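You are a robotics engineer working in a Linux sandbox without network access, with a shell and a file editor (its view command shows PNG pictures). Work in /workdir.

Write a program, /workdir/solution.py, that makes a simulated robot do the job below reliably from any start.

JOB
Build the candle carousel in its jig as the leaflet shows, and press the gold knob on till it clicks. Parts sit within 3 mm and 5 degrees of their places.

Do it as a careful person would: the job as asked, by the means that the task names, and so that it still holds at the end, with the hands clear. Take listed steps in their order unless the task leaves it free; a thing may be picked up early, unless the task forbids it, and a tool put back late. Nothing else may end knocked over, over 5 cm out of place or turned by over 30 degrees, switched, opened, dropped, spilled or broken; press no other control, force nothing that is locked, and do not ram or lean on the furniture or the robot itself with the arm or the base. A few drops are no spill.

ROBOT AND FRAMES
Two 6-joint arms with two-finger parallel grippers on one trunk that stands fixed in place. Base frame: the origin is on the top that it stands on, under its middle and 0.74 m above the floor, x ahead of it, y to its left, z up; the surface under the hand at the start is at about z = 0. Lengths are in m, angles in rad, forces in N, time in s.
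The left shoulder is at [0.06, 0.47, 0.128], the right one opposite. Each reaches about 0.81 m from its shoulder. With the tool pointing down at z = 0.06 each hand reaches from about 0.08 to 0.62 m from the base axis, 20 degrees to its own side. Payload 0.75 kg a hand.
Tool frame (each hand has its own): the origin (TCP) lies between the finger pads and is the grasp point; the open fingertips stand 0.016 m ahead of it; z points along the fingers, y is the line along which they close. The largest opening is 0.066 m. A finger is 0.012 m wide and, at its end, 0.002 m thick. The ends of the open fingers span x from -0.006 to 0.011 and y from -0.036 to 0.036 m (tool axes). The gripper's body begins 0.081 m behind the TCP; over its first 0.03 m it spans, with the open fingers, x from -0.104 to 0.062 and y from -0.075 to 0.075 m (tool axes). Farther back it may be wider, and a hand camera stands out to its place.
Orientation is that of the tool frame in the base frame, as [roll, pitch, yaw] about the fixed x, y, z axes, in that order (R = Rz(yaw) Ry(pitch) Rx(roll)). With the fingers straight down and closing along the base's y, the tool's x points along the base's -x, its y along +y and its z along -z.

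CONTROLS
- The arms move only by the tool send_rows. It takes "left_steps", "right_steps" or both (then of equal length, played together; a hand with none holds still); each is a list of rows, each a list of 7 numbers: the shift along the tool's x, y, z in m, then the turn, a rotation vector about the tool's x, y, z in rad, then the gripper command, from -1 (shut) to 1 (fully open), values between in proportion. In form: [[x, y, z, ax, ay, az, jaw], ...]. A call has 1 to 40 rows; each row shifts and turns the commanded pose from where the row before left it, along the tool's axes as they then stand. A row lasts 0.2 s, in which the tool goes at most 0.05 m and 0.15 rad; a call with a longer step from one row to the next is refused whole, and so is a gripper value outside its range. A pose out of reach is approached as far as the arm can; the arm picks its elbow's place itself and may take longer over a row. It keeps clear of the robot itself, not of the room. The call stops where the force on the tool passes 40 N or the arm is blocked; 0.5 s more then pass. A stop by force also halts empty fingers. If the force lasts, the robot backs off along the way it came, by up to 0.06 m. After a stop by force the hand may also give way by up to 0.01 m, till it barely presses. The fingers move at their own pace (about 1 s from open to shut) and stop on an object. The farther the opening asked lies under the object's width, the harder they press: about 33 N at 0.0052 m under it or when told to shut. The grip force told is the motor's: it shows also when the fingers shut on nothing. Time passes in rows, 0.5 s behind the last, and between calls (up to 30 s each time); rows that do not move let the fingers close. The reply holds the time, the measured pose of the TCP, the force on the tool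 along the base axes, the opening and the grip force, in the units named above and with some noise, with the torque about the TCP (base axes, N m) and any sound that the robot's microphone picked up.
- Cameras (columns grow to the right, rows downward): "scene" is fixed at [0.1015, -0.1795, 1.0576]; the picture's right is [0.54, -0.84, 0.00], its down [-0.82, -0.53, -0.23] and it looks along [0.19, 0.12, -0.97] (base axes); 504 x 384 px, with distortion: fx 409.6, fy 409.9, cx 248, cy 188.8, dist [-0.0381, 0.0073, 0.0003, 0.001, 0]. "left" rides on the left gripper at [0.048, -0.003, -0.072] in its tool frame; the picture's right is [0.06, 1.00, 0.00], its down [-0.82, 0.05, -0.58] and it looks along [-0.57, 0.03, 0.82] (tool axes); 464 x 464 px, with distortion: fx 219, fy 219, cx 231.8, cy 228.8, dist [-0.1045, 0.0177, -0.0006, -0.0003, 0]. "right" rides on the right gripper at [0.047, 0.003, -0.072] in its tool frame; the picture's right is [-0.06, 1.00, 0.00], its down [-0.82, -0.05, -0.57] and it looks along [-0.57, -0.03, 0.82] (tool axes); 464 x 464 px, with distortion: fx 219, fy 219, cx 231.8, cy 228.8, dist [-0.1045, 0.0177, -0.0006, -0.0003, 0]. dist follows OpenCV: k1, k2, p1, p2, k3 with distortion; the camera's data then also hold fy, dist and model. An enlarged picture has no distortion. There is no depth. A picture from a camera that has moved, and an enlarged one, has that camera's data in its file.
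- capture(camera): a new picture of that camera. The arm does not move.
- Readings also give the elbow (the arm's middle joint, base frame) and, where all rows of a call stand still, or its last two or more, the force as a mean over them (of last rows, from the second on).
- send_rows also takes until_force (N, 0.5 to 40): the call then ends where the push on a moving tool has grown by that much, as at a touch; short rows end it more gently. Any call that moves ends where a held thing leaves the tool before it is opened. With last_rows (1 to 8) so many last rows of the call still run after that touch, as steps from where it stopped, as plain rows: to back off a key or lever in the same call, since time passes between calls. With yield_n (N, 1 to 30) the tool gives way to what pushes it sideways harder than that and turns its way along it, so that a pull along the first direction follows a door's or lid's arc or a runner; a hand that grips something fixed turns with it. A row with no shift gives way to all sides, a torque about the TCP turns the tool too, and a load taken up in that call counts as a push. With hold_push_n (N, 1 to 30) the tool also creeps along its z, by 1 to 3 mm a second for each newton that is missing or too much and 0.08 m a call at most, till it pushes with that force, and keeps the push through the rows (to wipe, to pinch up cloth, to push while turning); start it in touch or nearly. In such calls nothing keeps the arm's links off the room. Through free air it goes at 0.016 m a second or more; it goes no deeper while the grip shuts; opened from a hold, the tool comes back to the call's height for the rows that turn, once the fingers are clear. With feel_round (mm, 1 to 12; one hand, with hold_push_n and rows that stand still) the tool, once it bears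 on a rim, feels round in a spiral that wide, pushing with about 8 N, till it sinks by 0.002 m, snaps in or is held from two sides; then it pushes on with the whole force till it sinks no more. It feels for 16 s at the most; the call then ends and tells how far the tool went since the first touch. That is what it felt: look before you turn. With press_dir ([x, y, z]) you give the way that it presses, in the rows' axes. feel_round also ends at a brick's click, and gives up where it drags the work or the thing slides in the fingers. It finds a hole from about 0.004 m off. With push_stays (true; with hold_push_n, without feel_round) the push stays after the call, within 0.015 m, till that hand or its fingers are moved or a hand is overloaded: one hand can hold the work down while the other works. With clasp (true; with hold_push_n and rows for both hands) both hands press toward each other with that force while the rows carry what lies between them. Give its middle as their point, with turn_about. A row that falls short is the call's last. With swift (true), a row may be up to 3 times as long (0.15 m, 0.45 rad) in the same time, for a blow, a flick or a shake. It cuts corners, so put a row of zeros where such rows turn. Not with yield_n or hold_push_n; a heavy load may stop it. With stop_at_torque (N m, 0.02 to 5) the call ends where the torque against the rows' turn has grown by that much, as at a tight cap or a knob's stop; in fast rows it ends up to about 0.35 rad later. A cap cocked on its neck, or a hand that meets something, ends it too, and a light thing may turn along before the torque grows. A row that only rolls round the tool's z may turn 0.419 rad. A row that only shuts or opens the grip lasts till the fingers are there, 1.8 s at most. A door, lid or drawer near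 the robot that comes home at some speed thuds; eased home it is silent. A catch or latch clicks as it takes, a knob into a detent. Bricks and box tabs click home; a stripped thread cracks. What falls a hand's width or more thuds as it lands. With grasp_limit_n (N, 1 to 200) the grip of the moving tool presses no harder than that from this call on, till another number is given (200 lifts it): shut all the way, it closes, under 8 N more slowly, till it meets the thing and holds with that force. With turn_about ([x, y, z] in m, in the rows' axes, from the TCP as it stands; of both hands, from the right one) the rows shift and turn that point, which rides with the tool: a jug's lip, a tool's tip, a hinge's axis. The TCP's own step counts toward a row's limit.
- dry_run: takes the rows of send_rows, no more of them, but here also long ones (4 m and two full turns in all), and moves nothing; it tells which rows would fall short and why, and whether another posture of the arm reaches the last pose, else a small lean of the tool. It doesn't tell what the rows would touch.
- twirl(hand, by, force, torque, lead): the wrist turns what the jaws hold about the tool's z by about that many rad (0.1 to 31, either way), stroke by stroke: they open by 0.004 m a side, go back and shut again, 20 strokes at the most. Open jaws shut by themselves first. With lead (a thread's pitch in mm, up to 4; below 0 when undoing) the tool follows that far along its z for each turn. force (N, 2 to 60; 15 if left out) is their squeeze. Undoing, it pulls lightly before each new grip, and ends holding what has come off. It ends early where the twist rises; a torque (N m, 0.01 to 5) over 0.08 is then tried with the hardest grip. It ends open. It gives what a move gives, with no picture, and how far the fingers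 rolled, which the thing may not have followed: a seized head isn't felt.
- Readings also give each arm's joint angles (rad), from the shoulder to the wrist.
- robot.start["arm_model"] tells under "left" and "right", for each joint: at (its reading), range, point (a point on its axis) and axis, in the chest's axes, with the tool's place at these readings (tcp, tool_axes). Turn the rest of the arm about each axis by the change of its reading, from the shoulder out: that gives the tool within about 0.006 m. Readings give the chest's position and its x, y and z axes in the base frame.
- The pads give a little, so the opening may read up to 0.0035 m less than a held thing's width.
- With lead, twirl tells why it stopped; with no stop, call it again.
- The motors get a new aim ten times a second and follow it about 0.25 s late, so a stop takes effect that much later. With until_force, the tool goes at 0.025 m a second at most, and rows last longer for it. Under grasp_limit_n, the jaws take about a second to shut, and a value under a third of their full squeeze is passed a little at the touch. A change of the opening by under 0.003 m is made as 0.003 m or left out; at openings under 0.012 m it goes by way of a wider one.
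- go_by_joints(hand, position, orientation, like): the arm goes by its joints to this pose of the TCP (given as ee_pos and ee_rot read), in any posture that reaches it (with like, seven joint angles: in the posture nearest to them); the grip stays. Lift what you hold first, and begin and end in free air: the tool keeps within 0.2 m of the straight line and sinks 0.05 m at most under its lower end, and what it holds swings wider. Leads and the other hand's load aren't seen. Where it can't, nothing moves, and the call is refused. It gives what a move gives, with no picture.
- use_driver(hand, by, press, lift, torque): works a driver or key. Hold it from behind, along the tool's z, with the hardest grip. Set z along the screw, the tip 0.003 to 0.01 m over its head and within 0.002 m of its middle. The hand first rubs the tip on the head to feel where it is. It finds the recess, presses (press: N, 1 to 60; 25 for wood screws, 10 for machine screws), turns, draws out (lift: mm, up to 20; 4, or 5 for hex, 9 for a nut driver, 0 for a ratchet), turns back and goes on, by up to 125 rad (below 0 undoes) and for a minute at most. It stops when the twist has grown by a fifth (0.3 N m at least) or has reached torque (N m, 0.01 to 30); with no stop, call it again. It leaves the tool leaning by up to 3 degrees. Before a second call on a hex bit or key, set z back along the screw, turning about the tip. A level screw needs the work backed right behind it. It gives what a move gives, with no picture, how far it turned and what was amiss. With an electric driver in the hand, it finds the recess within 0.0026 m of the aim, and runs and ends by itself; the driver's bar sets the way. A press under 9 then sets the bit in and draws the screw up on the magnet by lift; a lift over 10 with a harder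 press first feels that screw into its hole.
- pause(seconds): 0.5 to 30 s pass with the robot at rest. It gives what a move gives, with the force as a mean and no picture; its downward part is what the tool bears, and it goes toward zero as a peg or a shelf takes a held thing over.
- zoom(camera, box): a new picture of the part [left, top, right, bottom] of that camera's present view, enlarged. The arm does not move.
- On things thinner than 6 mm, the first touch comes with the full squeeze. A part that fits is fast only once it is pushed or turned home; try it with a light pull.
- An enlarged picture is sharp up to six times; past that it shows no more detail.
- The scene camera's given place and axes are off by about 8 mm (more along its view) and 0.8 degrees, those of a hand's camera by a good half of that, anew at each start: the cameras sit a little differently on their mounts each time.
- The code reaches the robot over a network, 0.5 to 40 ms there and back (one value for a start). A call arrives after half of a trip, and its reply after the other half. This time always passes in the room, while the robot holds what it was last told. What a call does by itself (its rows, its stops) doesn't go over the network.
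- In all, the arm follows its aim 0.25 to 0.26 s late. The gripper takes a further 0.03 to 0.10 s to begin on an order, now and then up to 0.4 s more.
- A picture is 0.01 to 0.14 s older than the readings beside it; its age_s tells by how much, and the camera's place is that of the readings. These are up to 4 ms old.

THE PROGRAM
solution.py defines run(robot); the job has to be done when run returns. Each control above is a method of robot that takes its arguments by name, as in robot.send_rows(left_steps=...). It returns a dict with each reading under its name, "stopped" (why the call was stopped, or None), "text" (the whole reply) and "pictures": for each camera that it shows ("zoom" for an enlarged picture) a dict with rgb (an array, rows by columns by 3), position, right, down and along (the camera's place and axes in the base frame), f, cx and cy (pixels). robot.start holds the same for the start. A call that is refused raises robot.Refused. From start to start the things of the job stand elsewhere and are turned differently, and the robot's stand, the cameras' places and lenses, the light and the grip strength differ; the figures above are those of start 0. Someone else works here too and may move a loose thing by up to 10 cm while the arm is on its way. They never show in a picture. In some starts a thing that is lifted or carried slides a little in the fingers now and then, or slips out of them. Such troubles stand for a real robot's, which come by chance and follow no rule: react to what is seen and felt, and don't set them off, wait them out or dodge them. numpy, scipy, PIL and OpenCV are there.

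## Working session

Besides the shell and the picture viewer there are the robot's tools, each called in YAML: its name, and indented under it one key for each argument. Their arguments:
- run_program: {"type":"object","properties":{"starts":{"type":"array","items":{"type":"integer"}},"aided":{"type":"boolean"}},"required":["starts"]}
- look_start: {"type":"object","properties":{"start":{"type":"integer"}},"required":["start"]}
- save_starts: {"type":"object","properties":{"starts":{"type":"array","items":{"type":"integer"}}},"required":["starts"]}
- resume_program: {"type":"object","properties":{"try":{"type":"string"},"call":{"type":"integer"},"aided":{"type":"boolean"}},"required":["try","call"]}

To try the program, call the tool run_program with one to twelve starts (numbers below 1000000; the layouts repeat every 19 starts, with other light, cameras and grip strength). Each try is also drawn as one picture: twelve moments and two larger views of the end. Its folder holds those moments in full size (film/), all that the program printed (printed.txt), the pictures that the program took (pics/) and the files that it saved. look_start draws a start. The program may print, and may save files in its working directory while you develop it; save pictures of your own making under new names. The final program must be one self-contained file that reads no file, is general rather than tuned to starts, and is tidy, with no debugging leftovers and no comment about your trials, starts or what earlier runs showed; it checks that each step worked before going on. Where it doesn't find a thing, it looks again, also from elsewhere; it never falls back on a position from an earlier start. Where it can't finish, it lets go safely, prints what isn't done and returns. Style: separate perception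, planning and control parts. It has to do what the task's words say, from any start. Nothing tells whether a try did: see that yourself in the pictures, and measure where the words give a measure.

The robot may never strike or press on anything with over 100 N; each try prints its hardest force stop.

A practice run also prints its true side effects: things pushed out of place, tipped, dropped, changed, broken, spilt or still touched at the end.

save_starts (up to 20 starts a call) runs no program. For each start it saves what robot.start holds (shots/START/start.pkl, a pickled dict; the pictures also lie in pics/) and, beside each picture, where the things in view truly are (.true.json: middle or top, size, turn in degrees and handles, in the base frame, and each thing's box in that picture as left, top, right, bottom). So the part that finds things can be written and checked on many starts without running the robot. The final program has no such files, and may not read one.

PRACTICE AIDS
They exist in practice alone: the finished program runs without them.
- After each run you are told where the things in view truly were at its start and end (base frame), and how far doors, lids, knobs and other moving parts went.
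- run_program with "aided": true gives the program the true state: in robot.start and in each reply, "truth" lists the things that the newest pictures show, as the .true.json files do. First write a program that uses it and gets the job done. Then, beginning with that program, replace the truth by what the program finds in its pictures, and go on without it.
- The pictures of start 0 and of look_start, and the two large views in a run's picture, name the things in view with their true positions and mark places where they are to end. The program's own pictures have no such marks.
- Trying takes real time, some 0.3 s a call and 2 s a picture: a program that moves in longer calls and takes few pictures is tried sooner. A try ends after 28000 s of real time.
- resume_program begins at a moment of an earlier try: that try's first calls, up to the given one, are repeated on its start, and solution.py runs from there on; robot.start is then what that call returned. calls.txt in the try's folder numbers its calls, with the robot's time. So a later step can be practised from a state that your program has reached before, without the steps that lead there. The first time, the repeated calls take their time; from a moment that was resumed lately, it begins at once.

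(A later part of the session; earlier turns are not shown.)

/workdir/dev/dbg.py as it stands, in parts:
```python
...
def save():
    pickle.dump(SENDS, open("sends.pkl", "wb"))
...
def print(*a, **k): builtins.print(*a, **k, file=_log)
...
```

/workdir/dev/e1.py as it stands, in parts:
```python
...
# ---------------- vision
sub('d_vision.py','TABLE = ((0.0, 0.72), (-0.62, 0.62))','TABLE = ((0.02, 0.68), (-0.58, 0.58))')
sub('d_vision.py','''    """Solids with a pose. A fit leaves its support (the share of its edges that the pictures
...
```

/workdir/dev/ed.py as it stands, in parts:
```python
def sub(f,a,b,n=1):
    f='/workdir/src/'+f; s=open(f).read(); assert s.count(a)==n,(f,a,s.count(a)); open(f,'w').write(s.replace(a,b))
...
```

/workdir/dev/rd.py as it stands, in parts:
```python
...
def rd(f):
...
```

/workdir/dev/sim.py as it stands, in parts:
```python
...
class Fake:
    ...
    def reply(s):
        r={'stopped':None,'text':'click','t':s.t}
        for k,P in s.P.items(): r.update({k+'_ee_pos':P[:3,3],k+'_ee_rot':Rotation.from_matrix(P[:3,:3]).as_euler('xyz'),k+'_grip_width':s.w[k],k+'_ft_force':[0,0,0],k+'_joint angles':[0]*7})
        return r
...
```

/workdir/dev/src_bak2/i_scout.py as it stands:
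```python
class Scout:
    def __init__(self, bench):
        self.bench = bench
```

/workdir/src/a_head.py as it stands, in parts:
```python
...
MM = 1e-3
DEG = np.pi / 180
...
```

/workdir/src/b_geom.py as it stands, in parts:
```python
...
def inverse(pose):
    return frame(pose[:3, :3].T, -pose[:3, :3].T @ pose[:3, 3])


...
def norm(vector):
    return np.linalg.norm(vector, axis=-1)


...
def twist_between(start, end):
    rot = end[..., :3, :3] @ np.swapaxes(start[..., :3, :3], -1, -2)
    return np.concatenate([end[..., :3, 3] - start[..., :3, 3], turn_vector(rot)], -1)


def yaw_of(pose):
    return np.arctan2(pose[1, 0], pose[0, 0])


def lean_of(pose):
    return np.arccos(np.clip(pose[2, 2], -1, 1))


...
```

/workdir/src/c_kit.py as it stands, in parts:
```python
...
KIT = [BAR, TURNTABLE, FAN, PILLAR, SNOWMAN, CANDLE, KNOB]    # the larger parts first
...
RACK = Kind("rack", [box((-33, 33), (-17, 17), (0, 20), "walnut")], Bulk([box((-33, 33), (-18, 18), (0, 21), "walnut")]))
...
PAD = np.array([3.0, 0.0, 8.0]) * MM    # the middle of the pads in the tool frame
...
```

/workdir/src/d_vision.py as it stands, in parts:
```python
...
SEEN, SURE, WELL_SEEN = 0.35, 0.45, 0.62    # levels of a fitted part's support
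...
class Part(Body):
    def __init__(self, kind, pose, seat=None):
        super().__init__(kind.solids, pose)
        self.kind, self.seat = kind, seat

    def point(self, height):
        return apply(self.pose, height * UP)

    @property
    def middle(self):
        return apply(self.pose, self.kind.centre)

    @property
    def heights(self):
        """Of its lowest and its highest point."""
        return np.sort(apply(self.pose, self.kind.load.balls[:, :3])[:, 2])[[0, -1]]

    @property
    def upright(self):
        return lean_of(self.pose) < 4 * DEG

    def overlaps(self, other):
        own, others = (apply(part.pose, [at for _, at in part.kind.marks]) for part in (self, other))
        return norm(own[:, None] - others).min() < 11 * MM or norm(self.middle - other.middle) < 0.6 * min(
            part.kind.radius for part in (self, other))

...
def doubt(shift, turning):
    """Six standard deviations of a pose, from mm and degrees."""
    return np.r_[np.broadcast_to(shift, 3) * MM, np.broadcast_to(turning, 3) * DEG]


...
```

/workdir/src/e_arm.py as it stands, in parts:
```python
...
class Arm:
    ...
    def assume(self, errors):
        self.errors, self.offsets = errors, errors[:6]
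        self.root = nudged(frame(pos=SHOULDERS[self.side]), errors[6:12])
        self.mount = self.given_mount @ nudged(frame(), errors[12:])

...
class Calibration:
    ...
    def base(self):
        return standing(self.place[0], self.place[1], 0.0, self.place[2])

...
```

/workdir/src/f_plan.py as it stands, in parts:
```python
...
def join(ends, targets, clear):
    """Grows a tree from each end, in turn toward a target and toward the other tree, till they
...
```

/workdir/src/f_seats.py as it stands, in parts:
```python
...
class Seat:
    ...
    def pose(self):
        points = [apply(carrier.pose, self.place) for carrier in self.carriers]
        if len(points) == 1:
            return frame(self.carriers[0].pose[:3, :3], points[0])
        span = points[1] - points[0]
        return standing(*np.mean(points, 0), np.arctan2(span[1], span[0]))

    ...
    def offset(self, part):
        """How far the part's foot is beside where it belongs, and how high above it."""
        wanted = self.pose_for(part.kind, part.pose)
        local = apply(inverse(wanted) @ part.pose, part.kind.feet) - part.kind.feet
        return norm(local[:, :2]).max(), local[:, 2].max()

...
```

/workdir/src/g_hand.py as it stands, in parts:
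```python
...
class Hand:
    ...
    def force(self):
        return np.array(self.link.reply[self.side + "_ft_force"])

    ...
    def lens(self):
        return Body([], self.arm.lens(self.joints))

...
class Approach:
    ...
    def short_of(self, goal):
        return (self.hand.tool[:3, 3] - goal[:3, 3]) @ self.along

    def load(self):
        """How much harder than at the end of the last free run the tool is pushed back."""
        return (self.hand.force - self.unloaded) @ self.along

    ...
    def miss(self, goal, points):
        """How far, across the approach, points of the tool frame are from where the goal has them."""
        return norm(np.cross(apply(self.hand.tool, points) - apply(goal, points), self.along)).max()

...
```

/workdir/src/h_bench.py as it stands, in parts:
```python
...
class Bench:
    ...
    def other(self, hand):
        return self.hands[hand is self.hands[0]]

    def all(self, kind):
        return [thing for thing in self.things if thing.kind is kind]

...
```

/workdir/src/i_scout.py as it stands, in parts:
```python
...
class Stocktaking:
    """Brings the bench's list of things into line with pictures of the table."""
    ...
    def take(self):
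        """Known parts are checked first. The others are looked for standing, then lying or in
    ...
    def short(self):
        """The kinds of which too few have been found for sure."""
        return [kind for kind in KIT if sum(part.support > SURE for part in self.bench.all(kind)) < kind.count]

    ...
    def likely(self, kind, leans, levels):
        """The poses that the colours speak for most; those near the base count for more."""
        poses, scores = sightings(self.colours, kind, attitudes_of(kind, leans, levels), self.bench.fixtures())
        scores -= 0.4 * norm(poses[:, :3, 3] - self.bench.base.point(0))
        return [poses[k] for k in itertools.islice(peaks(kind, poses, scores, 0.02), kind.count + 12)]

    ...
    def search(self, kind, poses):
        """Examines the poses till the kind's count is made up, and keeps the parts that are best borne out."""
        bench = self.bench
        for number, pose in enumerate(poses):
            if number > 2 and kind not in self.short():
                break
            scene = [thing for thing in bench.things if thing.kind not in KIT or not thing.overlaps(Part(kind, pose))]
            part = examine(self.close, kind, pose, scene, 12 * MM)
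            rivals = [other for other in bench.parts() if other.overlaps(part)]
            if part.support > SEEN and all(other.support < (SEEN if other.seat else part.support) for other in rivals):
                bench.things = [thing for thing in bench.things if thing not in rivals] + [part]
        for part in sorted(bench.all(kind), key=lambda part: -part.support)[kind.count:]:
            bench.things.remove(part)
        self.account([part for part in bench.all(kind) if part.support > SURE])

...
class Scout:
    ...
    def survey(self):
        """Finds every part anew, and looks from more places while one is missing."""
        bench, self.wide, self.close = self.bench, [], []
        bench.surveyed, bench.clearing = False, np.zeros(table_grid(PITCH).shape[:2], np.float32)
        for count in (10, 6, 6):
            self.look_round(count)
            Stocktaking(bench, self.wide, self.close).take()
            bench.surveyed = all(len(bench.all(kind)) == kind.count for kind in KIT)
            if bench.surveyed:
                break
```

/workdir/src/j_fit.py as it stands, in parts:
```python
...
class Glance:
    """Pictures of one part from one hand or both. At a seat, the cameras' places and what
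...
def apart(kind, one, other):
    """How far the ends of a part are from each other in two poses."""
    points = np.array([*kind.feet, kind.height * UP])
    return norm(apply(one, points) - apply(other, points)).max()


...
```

```bash
cd /workdir && cat dev/build.py dev/dbg.py dev/ed.py dev/tools.py dev/st.py dev/tl.sh dev/fm.py dev/rd.py dev/x5.py; echo; cat dev/sim.py
```

```text
import glob,sys
s=''
for f in sorted(glob.glob('/workdir/src/*.py')): s+=open(f).read().rstrip('\n')+'\n\n\n'
for h in sys.argv[1:]: s+=open(f'/workdir/dev/{h}.py').read()+'\n\n'
open('/workdir/solution.py','w').write(s.rstrip('\n')+'\n')
print(s.count('\n'),'lines')
# ---- development hooks
import pickle, time, sys
np.set_printoptions(precision=2, suppress=True, linewidth=200)
_fit, _N, DUMP = fit, [0], False
def _dump(d):
    pickle.dump(d, open(f'fit{d["n"]:03d}.pkl', 'wb'))
def _overlay(view, traces):
    im = view.rgb.astype(np.uint8)[..., ::-1].copy()
    for t in traces:
        if t.view is view:
            t.update(); ok = t.met() & (t.weight > .1)
            for p, o in zip(t.pixels, ok):
                cv2.circle(im, tuple(int(x) for x in p * 16), 12, (255, 120, 0) if o else (255, 0, 255), -1, cv2.LINE_AA, 4)
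    return im
def fit(views, scene, doubts, reaches, anchors=(), expected=None):
    before = {b: b.pose for b in doubts}
    traces = _fit(views, scene, doubts, reaches, anchors, expected)
    if reaches[-1] <= 2:
        _N[0] += 1
        name = lambda b: b.kind.name if hasattr(b, "kind") else "fingers" if b.solids else "lens"
        print(f"  fit {_N[0]} {sys._getframe(1).f_code.co_name}:", "; ".join(
            f"{name(b)} {b.support:.2f}" + (f" {twist_between((expected or before).get(b, before[b]), b.pose) / doubt(1, 1)}" if b in doubts else "") for b in [*doubts, *anchors]))
        cv2.imwrite(f"fit{_N[0]:03d}.jpg", np.hstack([cv2.resize(_overlay(v, traces), (464, 464)) for v in views]), [1, 88])
        if DUMP: _dump(dict(n=_N[0], views=[dict(pic={k: (cv2.imencode('.png', x)[1] if k == 'rgb' else x) for k, x in v.pic.items()}, lens=id(v.lens), pose=v.lens.pose, riders=[(r.solids is PALM, len(r.solids), r.solids[0].corners[0, 1], r.pose) for r in v.riders]) for v in views],
                         scene=[(name(b), b.pose, b in doubts, b in anchors) for b in scene]))
    return traces
_vinit = View.__init__
def _vi(self, picture, lens, riders=()):
    _vinit(self, picture, lens, riders); self.pic = picture
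View.__init__ = _vi
SENDS=[]
_send=Hand.send
def _s(self,commands,**o):
    q0,c0,t0=self.joints,self.command,self.link.reply["t"]
    try: _send(self,commands,**o)
    finally: SENDS.append(dict(side=self.side,q0=q0,c0=c0,t0=t0,cmds=np.array(commands),c=self.command,q=self.joints,t=self.link.reply["t"],by=sys._getframe(1).f_code.co_name,held=self.held and self.held.kind.name,w=self.opening,g=self.link.reply[self.side+"_grasp_force"],f=self.link.reply[self.side+"_ft_force"]))
Hand.send=_s
def save():
    pickle.dump(SENDS, open("sends.pkl", "wb"))
NAMES = {"spindle turntable": (TURNTABLE, 30), "snowman figure": (SNOWMAN, 0), "taper candle": (CANDLE, 0), "turned pillar": (PILLAR, 0),
         "bridge bar": (BAR, 0), "fan wheel": (FAN, 0), "spindle knob": (KNOB, 0)}
import builtins
_log = open("log.txt", "w", buffering=1)
def print(*a, **k): builtins.print(*a, **k, file=_log)
def truth_parts(bench, truth):
    for t in truth:
        if t["name"] in NAMES:
            kind, dy = NAMES[t["name"]]
            p = Part(kind, standing(*t["centre"][:2], t["foot_top_z"][0], (t["yaw"] + dy) * DEG))
            p.pose=shifted(p.pose,bench.base.point(0)-(.33,round((bench.base.point(0)[1]-.02)/.05)*.05+.02,0))
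            if not any(o.kind is kind and norm(o.point(0) - p.point(0)) < .012 for o in bench.things):
                bench.things.append(p)
                if kind in (CANDLE, PILLAR): bench.things.append(Part(RACK, standing(*p.pose[:2,3], 0, 90 * DEG)))
    bench.surveyed = True
def truth_of(reply):
    t = reply["truth"]
    return t["things"] if isinstance(t, dict) else t

_call=Link.call
def _c(self,name,**a):
    r=_call(self,name,**a)
    if r.get("heard"): print("HEARD",r["heard"])
    return r
Link.call=_c
def sub(f,a,b,n=1):
    f='/workdir/src/'+f; s=open(f).read(); assert s.count(a)==n,(f,a,s.count(a)); open(f,'w').write(s.replace(a,b))
def between(f,a,b,new):
    f='/workdir/src/'+f; s=open(f).read(); assert s.count(a)==1,(f,a,s.count(a)); i=s.index(a); j=s.index(b,i) if b else len(s); open(f,'w').write(s[:i]+new+s[j:])
import pickle,sys,os,glob,time,json
G={}
def load(*names):
    fs=sorted(glob.glob('/workdir/src/*.py'))
    for f in fs:
        if not names or os.path.basename(f)[0] in names: exec(compile(open(f).read(),f,'exec'),G)
    return G
import numpy as np,cv2
np.set_printoptions(precision=2,suppress=True,linewidth=200)
def camT(p):
    M=np.eye(4);R=np.c_[p['right'],p['down'],p['along']];u,_,v=np.linalg.svd(R);M[:3,:3]=u@v;M[:3,3]=p['position'];return M
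def overlay(view,traces,sc=2,found=True):
    im=cv2.resize(view.rgb.astype(np.uint8)[...,::-1],None,fx=sc,fy=sc,interpolation=cv2.INTER_CUBIC).copy()
    for t in traces:
        if t.view is not view: continue
        t.update()
        ok=(np.abs(t.misses()[0])<1.2)&(t.weight>.1) if hasattr(t,'found') and found else np.ones(len(t.pixels),bool)
        for p,o,pl in zip(t.pixels,ok,t.plain):
            cv2.circle(im,tuple(int(x) for x in ((p+.5)*sc-.5)*16),int(16*max(1,sc*.6)),((255,255,0) if pl else (255,0,0)) if o else (255,0,255),-1,cv2.LINE_AA,4)
    return im
def mont(ims,cols,out='/workdir/out/m.png'):
    H=max(i.shape[0] for i in ims);W=max(i.shape[1] for i in ims)
    ims=[np.pad(i,((0,H-i.shape[0]),(0,W-i.shape[1]),(0,0))) for i in ims]
    while len(ims)%cols: ims.append(ims[0]*0)
    cv2.imwrite(out,np.vstack([np.hstack(ims[r:r+cols]) for r in range(0,len(ims),cols)]))
def logpics(run):
    return [e for e in pickle.load(open(f'/workdir/runs/{run}/log.pkl','rb')) if e['tag']=='pic']
def runpic(run,n):
    f=glob.glob(f'/workdir/runs/{run}/pics/{n}*.png')[0]
    p={k:(np.array(v) if isinstance(v,list) else v) for k,v in json.load(open(f[:-4]+'.json')).items()}
    p['rgb']=cv2.imread(f)[...,::-1].copy();return p
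def adjust(groups,make,P,keys,reaches=(4,3,2,2,2),sig=1.0):
    """groups: list of (views,scene,[bodies using the shape]); refines P[keys] jointly with poses"""
    from scipy.spatial import cKDTree
    g=G
    for reach in reaches:
        A=np.eye(len(keys))/sig**2;b=np.zeros(len(keys))
        sol=make(P); per=[make({**P,k:P[k]+1e-3}) for k in keys]
        for views,scene,bodies in groups:
            for bd in bodies: bd.solids=sol
            trs=g['fit'](views,scene,(reach,))
            free=list({id(v.lens):v.lens for v in views}.values())+list(scene); free=[f for f in free if f.doubt is not None]
            n=6*len(free); H=np.zeros((n+len(keys),)*2); h=np.zeros(n+len(keys))
            for i,f in enumerate(free): H[6*i:6*i+6,6*i:6*i+6]=np.diag(f.doubt**-2.)
            for t in trs:
                miss,slope,pts=t.misses(); w=t.weight/(1+(miss/(reach/2.5))**2)**2
                J=np.zeros((len(miss),len(h)))
                for f,sg in((t.body,1),(t.view.lens,-1)):
                    if f in free: i=free.index(f);J[:,6*i:6*i+6]=sg*np.c_[slope,np.cross(pts-f.pose[:3,3],slope)]
                if t.body in bodies:
                    eye=g['apply'](g['inverse'](t.body.pose),t.view.eye); sp=5*max(np.linalg.norm(eye),.08)/t.view.focal[0]
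                    E=lambda S:np.vstack([s.edges(eye,sp)[0] for s in S if s.traced])
                    p0=E(sol); p0=p0[cKDTree(p0).query(t.points)[1]]
                    for j,S in enumerate(per):
                        p1=E(S); d=p1[cKDTree(p1).query(p0)[1]]-p0; d[np.linalg.norm(d,axis=1)>2e-5]=0
                        J[:,n+j]=((d@t.body.pose[:3,:3].T)*slope).sum(1)/1e-3
                H+=J.T@(J*w[:,None]);h+=J.T@(w*miss)
            K=np.linalg.solve(H[:n,:n],H[:n,n:]).T
            A+=H[n:,n:]-K@H[:n,n:]; b+=h[n:]-K@h[:n]
        d=np.linalg.solve(A,b)
        for k,x in zip(keys,d): P[k]+=x
    sd=np.sqrt(np.diag(np.linalg.inv(A)))
    print(' '.join(f'{k}={P[k]:.2f}({s:.2f})' for k,s in zip(keys,sd)))
    for views,scene,bodies in groups:
        for bd in bodies: bd.solids=make(P)
COL=[(200,0,0),(0,140,0),(0,0,220),(0,160,200),(180,0,180),(120,120,120),(0,0,0),(200,200,0)]
def plot(series,w=500,h=260,title='',dots=False,lim=None):
    im=np.full((h,w,3),255,np.uint8)
    X=np.concatenate([np.asarray(s[0],float) for s in series]);Y=np.concatenate([np.asarray(s[1],float) for s in series])
    x0,x1,y0,y1=lim or (X.min(),X.max(),Y.min(),Y.max())
    f=lambda x,y:np.c_[35+(np.asarray(x)-x0)/(x1-x0+1e-12)*(w-45),h-18-(np.asarray(y)-y0)/(y1-y0+1e-12)*(h-35)].astype(np.int32)
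    for ax,(a,b) in enumerate(((x0,x1),(y0,y1))):
        st=10**np.floor(np.log10((b-a)/3+1e-12)); st*=[1,2,5,10][np.searchsorted([1,2,5,10],(b-a)/9/st)]
        for t in np.arange(np.ceil(a/st),b/st+1e-9)*st:
            p=f([t,t],[y0,y1]) if ax==0 else f([x0,x1],[t,t]); cv2.line(im,tuple(map(int,p[0])),tuple(map(int,p[1])),(225,225,225))
            cv2.putText(im,f'{t:g}',(int(p[0][0])-8,h-4) if ax==0 else (2,int(p[0][1])+4),0,.35,(0,0,0))
    for i,s in enumerate(series):
        if dots:
            for p in f(*s[:2]): cv2.circle(im,tuple(map(int,p)),2,COL[i%8],-1)
        else: cv2.polylines(im,[f(*s[:2])],False,COL[i%8],1,cv2.LINE_AA)
    cv2.putText(im,title,(40,12),0,.45,(0,0,0)); return im
import sys,glob,re
for d in sorted(glob.glob(f'/workdir/runs/{sys.argv[1]}_start*')):
    out=[];cur=None
    for l in open(d+'/log.txt',errors='ignore'):
        if l.startswith('====='): w=l.split(); cur=[w[1][:2]+w[2][0].upper()+('*' if 'Spot' in l else ''),0,'']; out.append(cur)
        elif cur and l.startswith('watch'): cur[1]+=1
        elif cur and l.startswith('slid'): cur[2]+='s'
        elif l.startswith('!!!!!'): out.append(['['+l[6:].strip()[:int(sys.argv[2]) if sys.argv[2:] else 45]+']','',''])
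        elif l.startswith(('DONE','CPU','Traceback')): out.append([l.strip()[:40],'',''])
    print(d.split('_start')[1],' '.join(f'{a}{b}{c}' for a,b,c in out))
sh /workdir/dev/lg.sh $1 | grep -v '^  File\|^    \|^Traceback\|^<run\|^$' | sed 's/\(\.[0-9]\)[0-9]\{5,\}/\1/g; s/  */ /g; s/\[ /[/g; s/ \]/]/g' | tail -$2
import sys,cv2,numpy as np
run=sys.argv[1]; ims=[cv2.imread(f'/workdir/runs/{run}/fit{int(n):03d}.jpg') for n in sys.argv[2:]]
W=max(i.shape[1] for i in ims)
cv2.imwrite('/workdir/out/m.png',np.vstack([np.pad(i,((0,0),(0,W-i.shape[1]),(0,0))) for i in ims]))
from tools import *
globals().update(load())
LAY=pickle.load(open('/workdir/dev/layouts.pkl','rb'))
NAMES={"spindle turntable":(TURNTABLE,30),"snowman figure":(SNOWMAN,0),"taper candle":(CANDLE,0),"turned pillar":(PILLAR,0),"bridge bar":(BAR,0),"fan wheel":(FAN,0),"spindle knob":(KNOB,0)}
def rd(f):
    S=pickle.load(open(f,'rb')); V=[]; L={}
    for d in S['V']:
        d['pic']['rgb']=cv2.imdecode(d['pic']['rgb'],1)
        V.append(View(d['pic'],L.setdefault(d['pose'].tobytes(),Body([],d['pose'])),[Body({6:fingers(66),4:PALM,1:[FOREARM_BLOCK]}[n],p) for n,p in d['riders']]))
    n=len(V)//4; T=[]; base=Part(BASE,S['base']); off=base.point(0)-(.33,round((base.point(0)[1]-.02)/.05)*.05+.02,0)
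    for t in LAY[int(f.split('start')[1].split('/')[0])%19]:
        if t['name'] in NAMES:
            kind,dy=NAMES[t['name']]; T.append(Part(kind,shifted(standing(*t['centre'][:2],t['foot_top_z'][0],(t['yaw']+dy)*DEG),off)))
    return S,base,V[:n],V[n:],T
if __name__=='__main__':
    S,base,W,Z,T=rd(sys.argv[1]); mont([v.rgb.astype(np.uint8)[...,::-1] for v in W],4)
def run(robot):
    try:
        j=Job(robot); b=j.bench; b.wake(); b.calibrate(); print("cal",b.link.reply["t"])
        wide,close=j.scout.look_round(10); print("looked",b.link.reply["t"])
        pickle.dump(dict(base=b.base.pose,arms=[(h.arm.errors,h.arm.given_mount) for h in b.hands],
          V=[dict(pic={k:(cv2.imencode('.png',x)[1] if k=='rgb' else x) for k,x in v.pic.items()},pose=v.lens.pose,riders=[(len(r.solids),r.pose) for r in v.riders]) for v in wide+close]),open("round.pkl","wb"))
        print("DONE")
    except Exception as e:
        import traceback; print(traceback.format_exc()[-900:])

"""offline kinematic harness: python3 sim.py layouts..."""
from tools import *
import traceback
g=load(); globals().update(g)
LAY=pickle.load(open('/workdir/dev/layouts.pkl','rb'))
YB={0:-.13,11:-.13,18:-.13,4:-.18,15:-.18,7:-.08,13:-.08,2:-.03,6:-.03,12:-.03}
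NAMES={"spindle turntable":(TURNTABLE,30),"snowman figure":(SNOWMAN,0),"taper candle":(CANDLE,0),"turned pillar":(PILLAR,0),"bridge bar":(BAR,0),"fan wheel":(FAN,0),"spindle knob":(KNOB,0)}
class Fake:
    class Refused(Exception): pass
    def __init__(s,n):
        s.start=pickle.load(open(f'/workdir/shots/{n}/start.pkl','rb')); s.P={k:pose_in(s.start,k) for k in SHOULDERS}; s.w={k:.066 for k in SHOULDERS}; s.t=0; s.wmin={k:0 for k in SHOULDERS}
    def reply(s):
        r={'stopped':None,'text':'click','t':s.t}
        for k,P in s.P.items(): r.update({k+'_ee_pos':P[:3,3],k+'_ee_rot':Rotation.from_matrix(P[:3,:3]).as_euler('xyz'),k+'_grip_width':s.w[k],k+'_ft_force':[0,0,0],k+'_joint angles':[0]*7})
        return r
    def send_rows(s,left_steps=(),right_steps=(),**o):
        for k,rows in(('left',left_steps),('right',right_steps)):
            for r in rows:
                if norm(r[:3])>.05 or norm(r[3:6])>.15: raise s.Refused(f'row {r}')
                s.P[k]=s.P[k]@frame(turn(r[3:6]),r[:3]); s.w[k]=max((r[6]+1)*.033,s.wmin[k]); s.t+=.2
        s.t+=.5; return s.reply()
    def go_by_joints(s,hand,position,orientation,**o):
        s.P[hand]=frame(Rotation.from_euler('xyz',orientation).as_matrix(),position); return s.reply()
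Hand.play=lambda s,j,w:np.zeros(np.shape(j))
def setup(n,seed=0):
    rng=np.random.default_rng(seed*100+n); robot=Fake(n); b=Bench(robot); yb=YB.get(n,.02)
    for h in b.hands: h.arm.assume(rng.normal(0,1,18)*Arm.DOUBT*.7)
    b.wake(); b.base=Part(BASE,standing(.33,yb,0,BASE_YAW)); b.things=[b.base]
    for t in LAY[n]:
        if t['name'] in NAMES:
            kind,dy=NAMES[t['name']]; b.things.append(Part(kind,standing(*t['centre'][:2],t['foot_top_z'][0],(t['yaw']+dy)*DEG)))
            if kind in(CANDLE,PILLAR): b.things.append(Part(RACK,standing(*t['centre'][:2],0,90*DEG)))
    if len(b.all(SNOWMAN))<3: b.things.append(Part(SNOWMAN,standing(.14,-.06)))
    lf=[t for t in LAY[n] if 'leaflet' in t['name']]
    b.things.append(Part(LEAFLET,standing(*(lf[0]['centre'][:2] if lf else(.679,yb)),0,0)))
    if seed:
        for p in b.things:
            if p.kind in(TURNTABLE,SNOWMAN,BAR,FAN,KNOB) and rng.random()<.5:
                for _ in range(50):
                    q=standing(*(p.point(0)[:2]+rng.uniform(-.07,.07,2)),0,yaw_of(p.pose)+rng.normal(0,.3))
                    if q[0,3]>.08 and gaps(Bulk(post(p.kind.radius/MM*.85,0,30)),q[None],Bulk.of([(o.kind.bulk,o.pose) for o in b.things if o is not p]+[(POLE,frame())]+[(TURRET,h.arm.root) for h in b.hands]))[0,0]>.02: p.pose=q; break
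    b.surveyed=True
    return robot,b
BASE_YAW=0.
COMPLIANCE[:]=0
g["print"]=lambda *a,**k:None
def _inspect(s,hand,part,reach): part.support=1
def _observe(s,part,*a): part.support=1
Fitter.inspect=_inspect; Fitter.observe=_observe
_r=Room.route; ST=[]
def _route(s,a,b):
    t=time.time(); r=_r(s,a,b); ST.append((time.time()-t,0 if r is None else len(r))); return r
Room.route=_route
QS=[]; _rel=Fitter.release
def _release(s,h): QS.append(h.joints); _rel(s,h)
Fitter.release=_release
def trial(n,seed):
    ST.clear()
    robot,b=setup(n,seed); f=Fitter(b); pl=Planner(b); out=[]; t0=time.time()
    ph=f.post_helper
    def post(hand,seat):
        r=ph(hand,seat)
        if r is None: out.append('nohelp')
        return r
    f.post_helper=post
    try:
        for kind in (KNOB,FAN,BAR):
            m=pl.move_aside(kind)
            if m:
                robot.wmin[m.hand.side]=kind.width-.001; out.append(kind.name[:2]+m.hand.side[0].upper()+'>')
                f.pick(m.hand,m.part,m.tool); f.place(m.hand,m.seat)
        for kind,seats in leaflet_steps(b):
            while seats:
                m=pl.move(b.loose(kind),seats); robot.wmin[m.hand.side]=kind.width-.001
                out.append(kind.name[:2]+m.hand.side[0].upper()+('*' if isinstance(m.seat,Spot) else ''))
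                f.pick(m.hand,m.part,m.tool); f.place(m.hand,m.seat)
                if QS[-1][2]<.9 or QS[-1][1]+QS[-1][2]<1.65: out[-1]+=f'({QS[-1][2]:.2f},{QS[-1][1]+QS[-1][2]-1.57:.2f},t{180-lean_of(m.tool)/DEG:.0f})'
                if m.seat in seats: seats.remove(m.seat)
                if len(out)>40: raise Trouble('loop')
    except Trouble as e: out.append('FAIL '+str(e)+' @'+'/'.join(x.name for x in traceback.extract_tb(e.__traceback__)[1:]))
    out=[o for o in out if len(o)>3]
    print(n,seed,f'{time.time()-t0:.0f}s {robot.t:.0f}s r{np.sum(ST,0)[0]:.0f}/{np.max(ST,0)[0]:.0f}s c{np.mean(ST,0)[1]:.1f}/{np.max(ST,0)[1]:.0f}',' '.join(out),flush=True)
if __name__=='__main__':
    for a in sys.argv[1:]: trial(*map(int,(a+':0').split(':')[:2]))
```

```bash
cd /workdir && ls runs | tr '\n' ' '; ls runs/023_start1 2>/dev/null; grep -l "snap" runs/*/*.txt | head -5; df -h /workdir | tail -1; python3 --version
```

```text
021_start0 021_start10 021_start12 021_start13 021_start14 021_start15 021_start16 021_start17 021_start3 021_start5 021_start6 021_start8 022_start19 022_start20 022_start22 022_start23 022_start24 022_start27 022_start29 022_start33 022_start35 022_start36 023_start0 023_start11 023_start12 023_start15 023_start18 023_start2 023_start7 023_start9 025_start0 025_start1 025_start13 025_start15 025_start17 025_start18 025_start2 025_start4 025_start7 025_start9 runs/023_start11/log.txt
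runs/023_start15/log.txt
runs/023_start2/log.txt
/dev/vda        252G  7.9G   74G  10% /
Python 3.13.15
```

```bash
cd /workdir && grep -h "snap" runs/023_start11/log.txt | head -3 | cut -c1-700; ls runs/023_start11 | grep -v fit | head -20; python3 -c "
import pickle
s=pickle.load(open('shots/0/start.pkl','rb')); print([k for k in s]); print(s.get('text','')[:300])"; grep -h "HEARD" runs/*/log.txt | sort | uniq -c | head
```

```text
TEXT send_rows {'heard'} ['heard: snap'] None None
calls.txt
film
film.png
log.txt
pics
printed.txt
sends.pkl
solution.py
survey.pkl
['stopped', 'text', 't', 'left_ee_pos', 'left_ee_rot', 'left_ft_force', 'left_torque', 'left_grip_width', 'left_grasp_force', 'left_joint angles', 'left_elbow', 'right_ee_pos', 'right_ee_rot', 'right_ft_force', 'right_torque', 'right_grip_width', 'right_grasp_force', 'right_joint angles', 'right_elbow', 'chest position', 'chest axes', 'pictures', 'arm_model']
t: 0.0
left_ee_pos: [0.3446, 0.0728, 0.2154]
left_ee_rot: [3.128, -0.009, 3.136]
left_ft_force: [0.2, -0.7, -0.3]
left_torque: [0.07, 0.04, 0.02]
left_grip_width: 0.066
left_grasp_force: 0.0
left_joint angles: [0.949, 0.501, 0.0, 0.894, 0.0, 1.763, 0.942]
left_elbow: [0.1742, 0.3099, 0.362]
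right_ee
```

```bash
cd /workdir && cp -r src dev/src_bak3 && cat > dev/lg.py <<'EOF'
# ---- logging hooks
import traceback
def _wrap(cls, name, before=None, after=None):
    old = getattr(cls, name)
    def new(self, *a, **k):
        x = before(self, *a, **k) if before else None
        try: r = old(self, *a, **k)
        except Trouble as e:
            if not getattr(e, "told", 0):
                e.told = 1; print("!!!!!", e, "@", "/".join(f.name for f in traceback.extract_tb(e.__traceback__) if f.name not in ("new", "_s", "_c")), f"call {CALLS[0]}")
            raise
        if after: after(self, r, x, *a, **k)
        return r
    setattr(cls, name, new)
CALLS = [0]; BENCH = []
def _cnt(s, *a, **k): CALLS[0] += 1
_wrap(Link, "call", _cnt)
def _T(): return f"t={BENCH[0].link.reply['t']:.0f} call {CALLS[0]}"
def _P(p): return f"{p.kind.name} {p.point(0)/MM} lean {lean_of(p.pose)/DEG:.1f} yaw {yaw_of(p.pose)/DEG:.0f} sup {p.support:.2f}{' seated' if p.seat else ''}"
_wrap(Bench, "__init__", None, lambda s, r, x, *a: BENCH.append(s))
_wrap(Bench, "calibrate", None, lambda s, r, x: print("calibrated", _T(), _P(s.base)))
_wrap(Fitter, "make", lambda s, m: print("=====", m.part.kind.name, m.hand.side, type(m.seat).__name__, m.part.point(0)/MM, "->", m.seat.pose[:3, 3]/MM, f"tilt {180-lean_of(m.tool)/DEG:.0f} merit {m.merit:.1f}", _T()))
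_wrap(Fitter, "grasp", None, lambda s, r, x, h, *a: print("gripped", f"{h.opening/MM:.1f}", _T()))
_wrap(Watcher, "inspect", lambda s, h, p, r: p.pose, lambda s, r, x, h, p, reach: print("inspect", _P(p), "moved", f"{apart(p.kind, x, p.pose)/MM:.1f}"))
def _w(s, r, x, h, seat=None, helper=None):
    p = h.held; d = apart(p.kind, x, h.in_hand) / MM
    if d > 6: print("slid", f"{d:.1f}", twist_between(x, h.in_hand) / doubt(1, 1))
    print("watch", f"{p.support:.2f} d={d:.1f}", (np.array(seat.offset(p)) / MM, f"lean {lean_of(inverse(seat.pose) @ p.pose)/DEG:.1f}") if seat else p.point(0) / MM, f"w={h.opening/MM:.1f} fz={h.force[2]:.1f}", "" if helper or not seat else "nohelp", _T())
_wrap(Watcher, "watch", lambda s, h, *a: h.in_hand, _w)
_gfit = Glance.fit
def _gf(s, starts, doubts, *a):
    _gfit(s, starts, doubts, *a)
    if sys._getframe(1).f_code.co_name == "confirm":
        seat = sys._getframe(1).f_locals["seat"]; print("confirm", f"{s.part.support:.2f}", np.array(seat.offset(s.part)) / MM, f"lean {lean_of(inverse(seat.pose) @ s.part.pose)/DEG:.1f}", _T())
Glance.fit = _gf
def _tk(s, r, x):
    print("stock", len(s.wide), "views", f"cpu {time.process_time()-x:.0f}", _T())
    for p in s.bench.things:
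        if p.kind is not RACK: print("    ", _P(p))
def _tk0(s):
    if KEEP:
        pickle.dump(dict(base=s.bench.base.pose, arms=[(h.arm.errors, h.arm.given_mount) for h in s.bench.hands], things=[(p.kind.name, p.pose, p.seat is not None) for p in s.bench.things],
          V=[dict(pic={k: (cv2.imencode('.png', x)[1] if k == 'rgb' else x) for k, x in v.pic.items()}, pose=v.lens.pose, riders=[(len(r.solids), r.pose) for r in v.riders]) for v in s.wide + s.close]), open(f"round{CALLS[0]:04d}.pkl", "wb"))
    return time.process_time()
KEEP = True
_wrap(Stocktaking, "take", _tk0, _tk)
for _n in ("run", "go_on", "push"):
    _wrap(Approach, _n, None, lambda s, r, x, goal, *a, _n=_n: print("   ", _n, r if r is False else "", f"short {s.short_of(goal)/MM:.1f} miss {s.miss(goal, [PAD])/MM:.1f} load {s.load():.1f}"))
for _n in ("clear", "put_away", "back_out", "release", "withdraw", "press", "set_down"):
    _wrap(Fitter, _n, lambda s, h, *a, _n=_n: print(">", _n, h.side, _T()))
for _c_, _n in ((Planner, "move"), (Planner, "move_aside"), (Scout, "survey"), (Bench, "park")):
    _wrap(_c_, _n, lambda *a: time.process_time(), lambda s, r, x, *a, _n=_n: time.process_time() - x > 8 and print("slow", _n, f"{time.process_time()-x:.0f}"))
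_run = run
def run(robot):
    try: _run(robot)
    except BaseException:
        print(traceback.format_exc()); builtins.print(traceback.format_exc()[-400:])
    finally:
        print("CPU", f"{time.process_time():.0f}", _T()); save()
EOF
cat > dev/st.py <<'EOF'
import sys,glob,re
for d in sorted(glob.glob(f'/workdir/runs/{sys.argv[1]}_start*'),key=lambda d:int(d.split('_start')[1])):
    out=[];cur=None
    for l in open(d+'/log.txt',errors='ignore'):
        if l.startswith('====='): w=l.split(); cur=[w[1][:2]+w[2][0].upper()+('*' if 'Spot' in l else ''),0,'']; out.append(cur)
        elif cur and l.startswith('watch'): cur[1]+=1
        elif cur and l.startswith('slid'): cur[2]+='s'
        elif l.startswith('stock'): out.append(['S','',''])
        elif l.startswith('!!!!!'): out.append(['['+l[6:].strip()[:int(sys.argv[2]) if sys.argv[2:] else 45]+']','',''])
        elif l.startswith(('The car','Not done','CPU','Traceback')): out.append([l.strip()[:40].replace('The carousel is built and its knob press','DONE'),'',''])
    print(d.split('_start')[1],' '.join(f'{a}{b}{c}' for a,b,c in out))
EOF
python3 dev/build.py dbg lg && cd /tmp && python3 -c "
import sys; sys.path.insert(0,'/workdir'); import solution" && echo ok; python3 -m pyflakes --version 2>&1 | head -1
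```

```text
2658 lines
ok
python3.13: No module named pyflakes
```

```bash
cd /workdir && cat > dev/lint.py <<'EOF'
import ast,glob,builtins,symtable,re,collections
s=''.join(open(f).read()+'\n' for f in sorted(glob.glob('/workdir/src/*.py')))
t=symtable.symtable(s,'s','exec'); top={x.get_name() for x in t.get_symbols() if x.is_assigned() or x.is_imported() or x.is_namespace()}
used=set()
def walk(t):
    for x in t.get_symbols():
        n=x.get_name()
        if x.is_referenced() and (x.is_global() or t.get_type()=='module'):
            used.add(n)
            if n not in top and not hasattr(builtins,n): print('undefined',n,'in',t.get_name())
        if t.get_type()=='function' and x.is_local() and not x.is_referenced() and n not in('_','self') and not n.startswith('.') and not any(n in [y.get_name() for y in c.get_symbols()] for c in allkids(t)): print('unused local',n,'in',t.get_name())
    for c in t.get_children(): walk(c)
def allkids(t):
    for c in t.get_children(): yield c; yield from allkids(c)
walk(t); print('unused top',sorted(top-used-{'run'}))
T=ast.parse(s); attrs=collections.Counter(n.attr for n in ast.walk(T) if isinstance(n,ast.Attribute) and isinstance(n.ctx,ast.Load))
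defs={f.name for c in ast.walk(T) if isinstance(c,ast.ClassDef) for f in c.body if isinstance(f,ast.FunctionDef)}
stores={n.attr for n in ast.walk(T) if isinstance(n,ast.Attribute) and isinstance(n.ctx,ast.Store)}
print('unused methods',[d for d in defs if d not in attrs and not d.startswith('__')]); print('unread attrs',sorted(stores-set(attrs)))
own=[n.attr for n in ast.walk(T) if isinstance(n,ast.Attribute) and isinstance(n.ctx,ast.Load) and re.fullmatch(r'self|bench|hand|part|kind|seat|view|arm|room|approach|other|helper|link|glance|trace|move|spot|planner',ast.unparse(n.value).split('.')[-1])]
print('unknown attrs',sorted(set(own)-defs-stores))
print('long lines',sum(len(l)>125 for l in s.split('\n')),'max',max(map(len,s.split('\n'))),'lines',s.count('\n'))
EOF
python3 dev/lint.py
cat > dev/a1.py <<'EOF'
from rd import *
import sim
def bench_of(f):
    S,base,W,Z,T=rd(f); b=Bench(sim.Fake(0))
    for h,(e,m) in zip(b.hands,S['arms']): h.arm.given_mount=m; h.arm.assume(e)
    b.base=base; b.things.append(base); return b,W,Z,T
for f in sys.argv[1:]:
    b,W,Z,T=bench_of(f); t=time.time(); Stocktaking(b,W,Z).take()
    print(f,f'{time.time()-t:.0f}s',' '.join(f"{p.kind.name[:2]}{p.support:.2f}/"+(f"{min(norm(p.point(0)-q.point(0)) for q in T if q.kind is p.kind)/MM:.0f}" if p.kind in KIT else '') for p in b.things if p.kind is not RACK))
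EOF
cd dev && python3 a1.py ../runs/025_start{0,1,13}/round.pkl
```

```text
unused local pitch in __init__
unused local corners in disc
unused local blur in slopes
unused local spacing in __init__
unused local scene in fit
unused local expected in fit
unused local shown in fit
unused local middle in fit_base
unused local votes in sightings
unused local paint in votes
unused local span in examine
unused local yaw in examine
unused local taken in next_step
unused local shifts in grips_on
unused local kind in all
unused local without in room
unused local scene in likeliest
unused local joints in release
unused local room in withdraw
unused top ['spot']
unused methods []
unread attrs []
unknown attrs ['DOUBT', 'merit', 'reshape']
long lines 5 max 137 lines 2520
../runs/025_start0/round.pkl 19s ba0.00/ le0.62/ ba0.96/ tu0.80/ fa0.76/ pi0.60/ pi0.55/ sn0.74/ sn0.68/ sn0.66/ ca0.69/ ca0.74/ ca0.75/ ca0.76/ kn0.91/ ra0.00/ ra0.00/ ra0.00/ ra0.00/ ra0.00/ ra0.00/
../runs/025_start1/round.pkl 45s ba0.00/ le0.73/ ba0.98/ tu0.66/ fa0.77/ pi0.42/ sn0.77/ sn0.65/ sn0.89/ ca0.72/ ca0.73/ ca0.83/ ca0.77/ kn0.90/ pi0.41/ ra0.00/ ra0.00/ ra0.00/ ra0.00/
../runs/025_start13/round.pkl 41s ba0.00/ le0.61/ ba0.99/ tu0.77/ fa0.65/ pi0.45/ pi0.53/ sn0.79/ sn0.70/ sn0.73/ ca0.75/ ca0.74/ ca0.79/ ca0.77/ kn0.90/ ra0.00/ ra0.00/ ra0.00/ ra0.00/ ra0.00/ ra0.00/
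```

```bash
cd /workdir/dev && python3 - <<'EOF'
import re
s=open('tools.py').read()
s=s.replace("    fs=sorted(glob.glob('/workdir/src/*.py'))\n","    if G: return G\n    fs=sorted(glob.glob('/workdir/src/*.py'))\n")
open('tools.py','w').write(s)
s=open('sim.py').read()
i=s.index("def _inspect"); 
s=s[:i]
open('sim0.py','w').write(s.replace('g["print"]=lambda *a,**k:None\n',''))
s=open('a1.py').read().replace('import sim','import sim0 as sim').replace('''/MM:.0f}" if''','''/MM:.0f}/{lean_of(p.pose)/DEG:.0f}" if''').replace("for f in sys.argv[1:]:","for f in sys.argv[1:] if __name__=='__main__' else ():")
open('a1.py','w').write(s)
EOF
(python3 a1.py ../runs/025_start{1,13,17,18}/round.pkl &  python3 a1.py ../runs/025_start{2,4,7,9}/round.pkl; wait) | cut -c8-
```

```text
/025_start2/round.pkl 29s ba0.00/ le0.65/ ba0.95/3/1 tu0.74/2/0 fa0.68/1/0 pi0.47/3/0 pi0.54/2/0 sn0.76/2/0 sn0.83/3/0 sn0.79/3/0 ca0.76/2/0 ca0.79/2/0 ca0.76/2/1 ca0.78/3/2 kn0.92/2/0
/025_start4/round.pkl 22s ba0.00/ le0.49/ ba0.98/1/1 tu0.70/1/0 fa0.77/0/0 pi0.57/2/0 pi0.54/1/0 sn0.80/0/0 sn0.79/0/0 sn0.72/1/0 ca0.71/2/0 ca0.73/2/1 ca0.75/2/2 ca0.79/2/2 kn0.88/0/0
/025_start7/round.pkl 25s ba0.00/ le0.69/ ba0.99/2/1 tu0.69/1/0 fa0.61/0/0 pi0.57/1/0 pi0.62/2/0 sn0.70/1/0 sn0.79/1/0 sn0.78/1/0 ca0.71/2/1 ca0.64/2/2 ca0.76/2/1 ca0.84/2/2 kn0.93/0/0
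/025_start9/round.pkl 26s ba0.00/ le0.61/ ba0.98/3/0 tu0.71/1/0 fa0.74/2/0 pi0.54/2/0 pi0.61/2/0 sn0.68/1/0 sn0.79/2/0 sn0.78/1/0 ca0.74/2/0 ca0.78/2/2 ca0.71/3/0 ca0.81/2/1 kn0.94/1/0
/025_start1/round.pkl 60s ba0.00/ le0.73/ ba0.98/2/0 tu0.66/1/0 fa0.77/2/0 pi0.42/1/0 sn0.77/1/0 sn0.65/2/0 sn0.89/1/0 ca0.72/3/2 ca0.73/3/0 ca0.83/4/2 ca0.77/3/1 kn0.90/1/0 pi0.41/36/90
/025_start13/round.pkl 52s ba0.00/ le0.61/ ba0.99/2/0 tu0.77/3/0 fa0.65/1/0 pi0.45/2/0 pi0.53/2/0 sn0.79/2/0 sn0.70/2/0 sn0.73/2/0 ca0.75/2/1 ca0.74/2/1 ca0.79/3/2 ca0.77/3/2 kn0.90/1/0
/025_start17/round.pkl 18s ba0.00/ le0.57/ ba0.97/1/0 tu0.74/1/0 fa0.66/1/0 pi0.52/1/0 pi0.49/2/0 sn0.79/1/0 sn0.73/1/0 sn0.75/1/0 ca0.70/1/0 ca0.83/2/1 ca0.77/2/2 ca0.75/3/1 kn0.91/1/0
/025_start18/round.pkl 20s ba0.00/ le0.59/ ba0.85/7/5 tu0.65/1/0 fa0.60/2/0 pi0.63/2/0 pi0.54/2/0 sn0.74/0/0 sn0.68/0/0 sn0.78/1/0 ca0.73/2/1 ca0.67/2/1 ca0.70/3/2 ca0.69/3/2 kn0.84/1/0
```

```bash
cd /workdir/dev && python3 - <<'EOF'
from ed import *
sub('d_vision.py','''    def overlaps(self, other):''','''    @property
    def credit(self):
        """Its support, less something if it has fallen over, which is the less likely."""
        return self.support - 0.1 * (lean_of(self.pose) > 10 * DEG)

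    def overlaps(self, other):''')
sub('i_scout.py','sum(part.support > SURE for part in self.bench.all(kind))','sum(part.credit > SURE for part in self.bench.all(kind))')
sub('i_scout.py','all(other.support < (SEEN if other.seat else part.support) for other in rivals)','all(other.credit < (SEEN if other.seat else part.credit) for other in rivals)')
sub('i_scout.py','key=lambda part: -part.support)[kind.count:]','key=lambda part: -part.credit)[kind.count:]')
sub('i_scout.py','''            Stocktaking(bench, self.wide, self.close).take()
            bench.surveyed = all(len(bench.all(kind)) == kind.count for kind in KIT)
            if bench.surveyed:
                break''','''            stock = Stocktaking(bench, self.wide, self.close)
            stock.take()
            if not stock.short():
                break
        bench.surveyed = all(len(bench.all(kind)) == kind.count for kind in KIT)''')
sub('i_scout.py','while one is missing','while one is missing or in doubt')
EOF
cd .. && python3 dev/build.py dbg lg
```

```text
2664 lines
```

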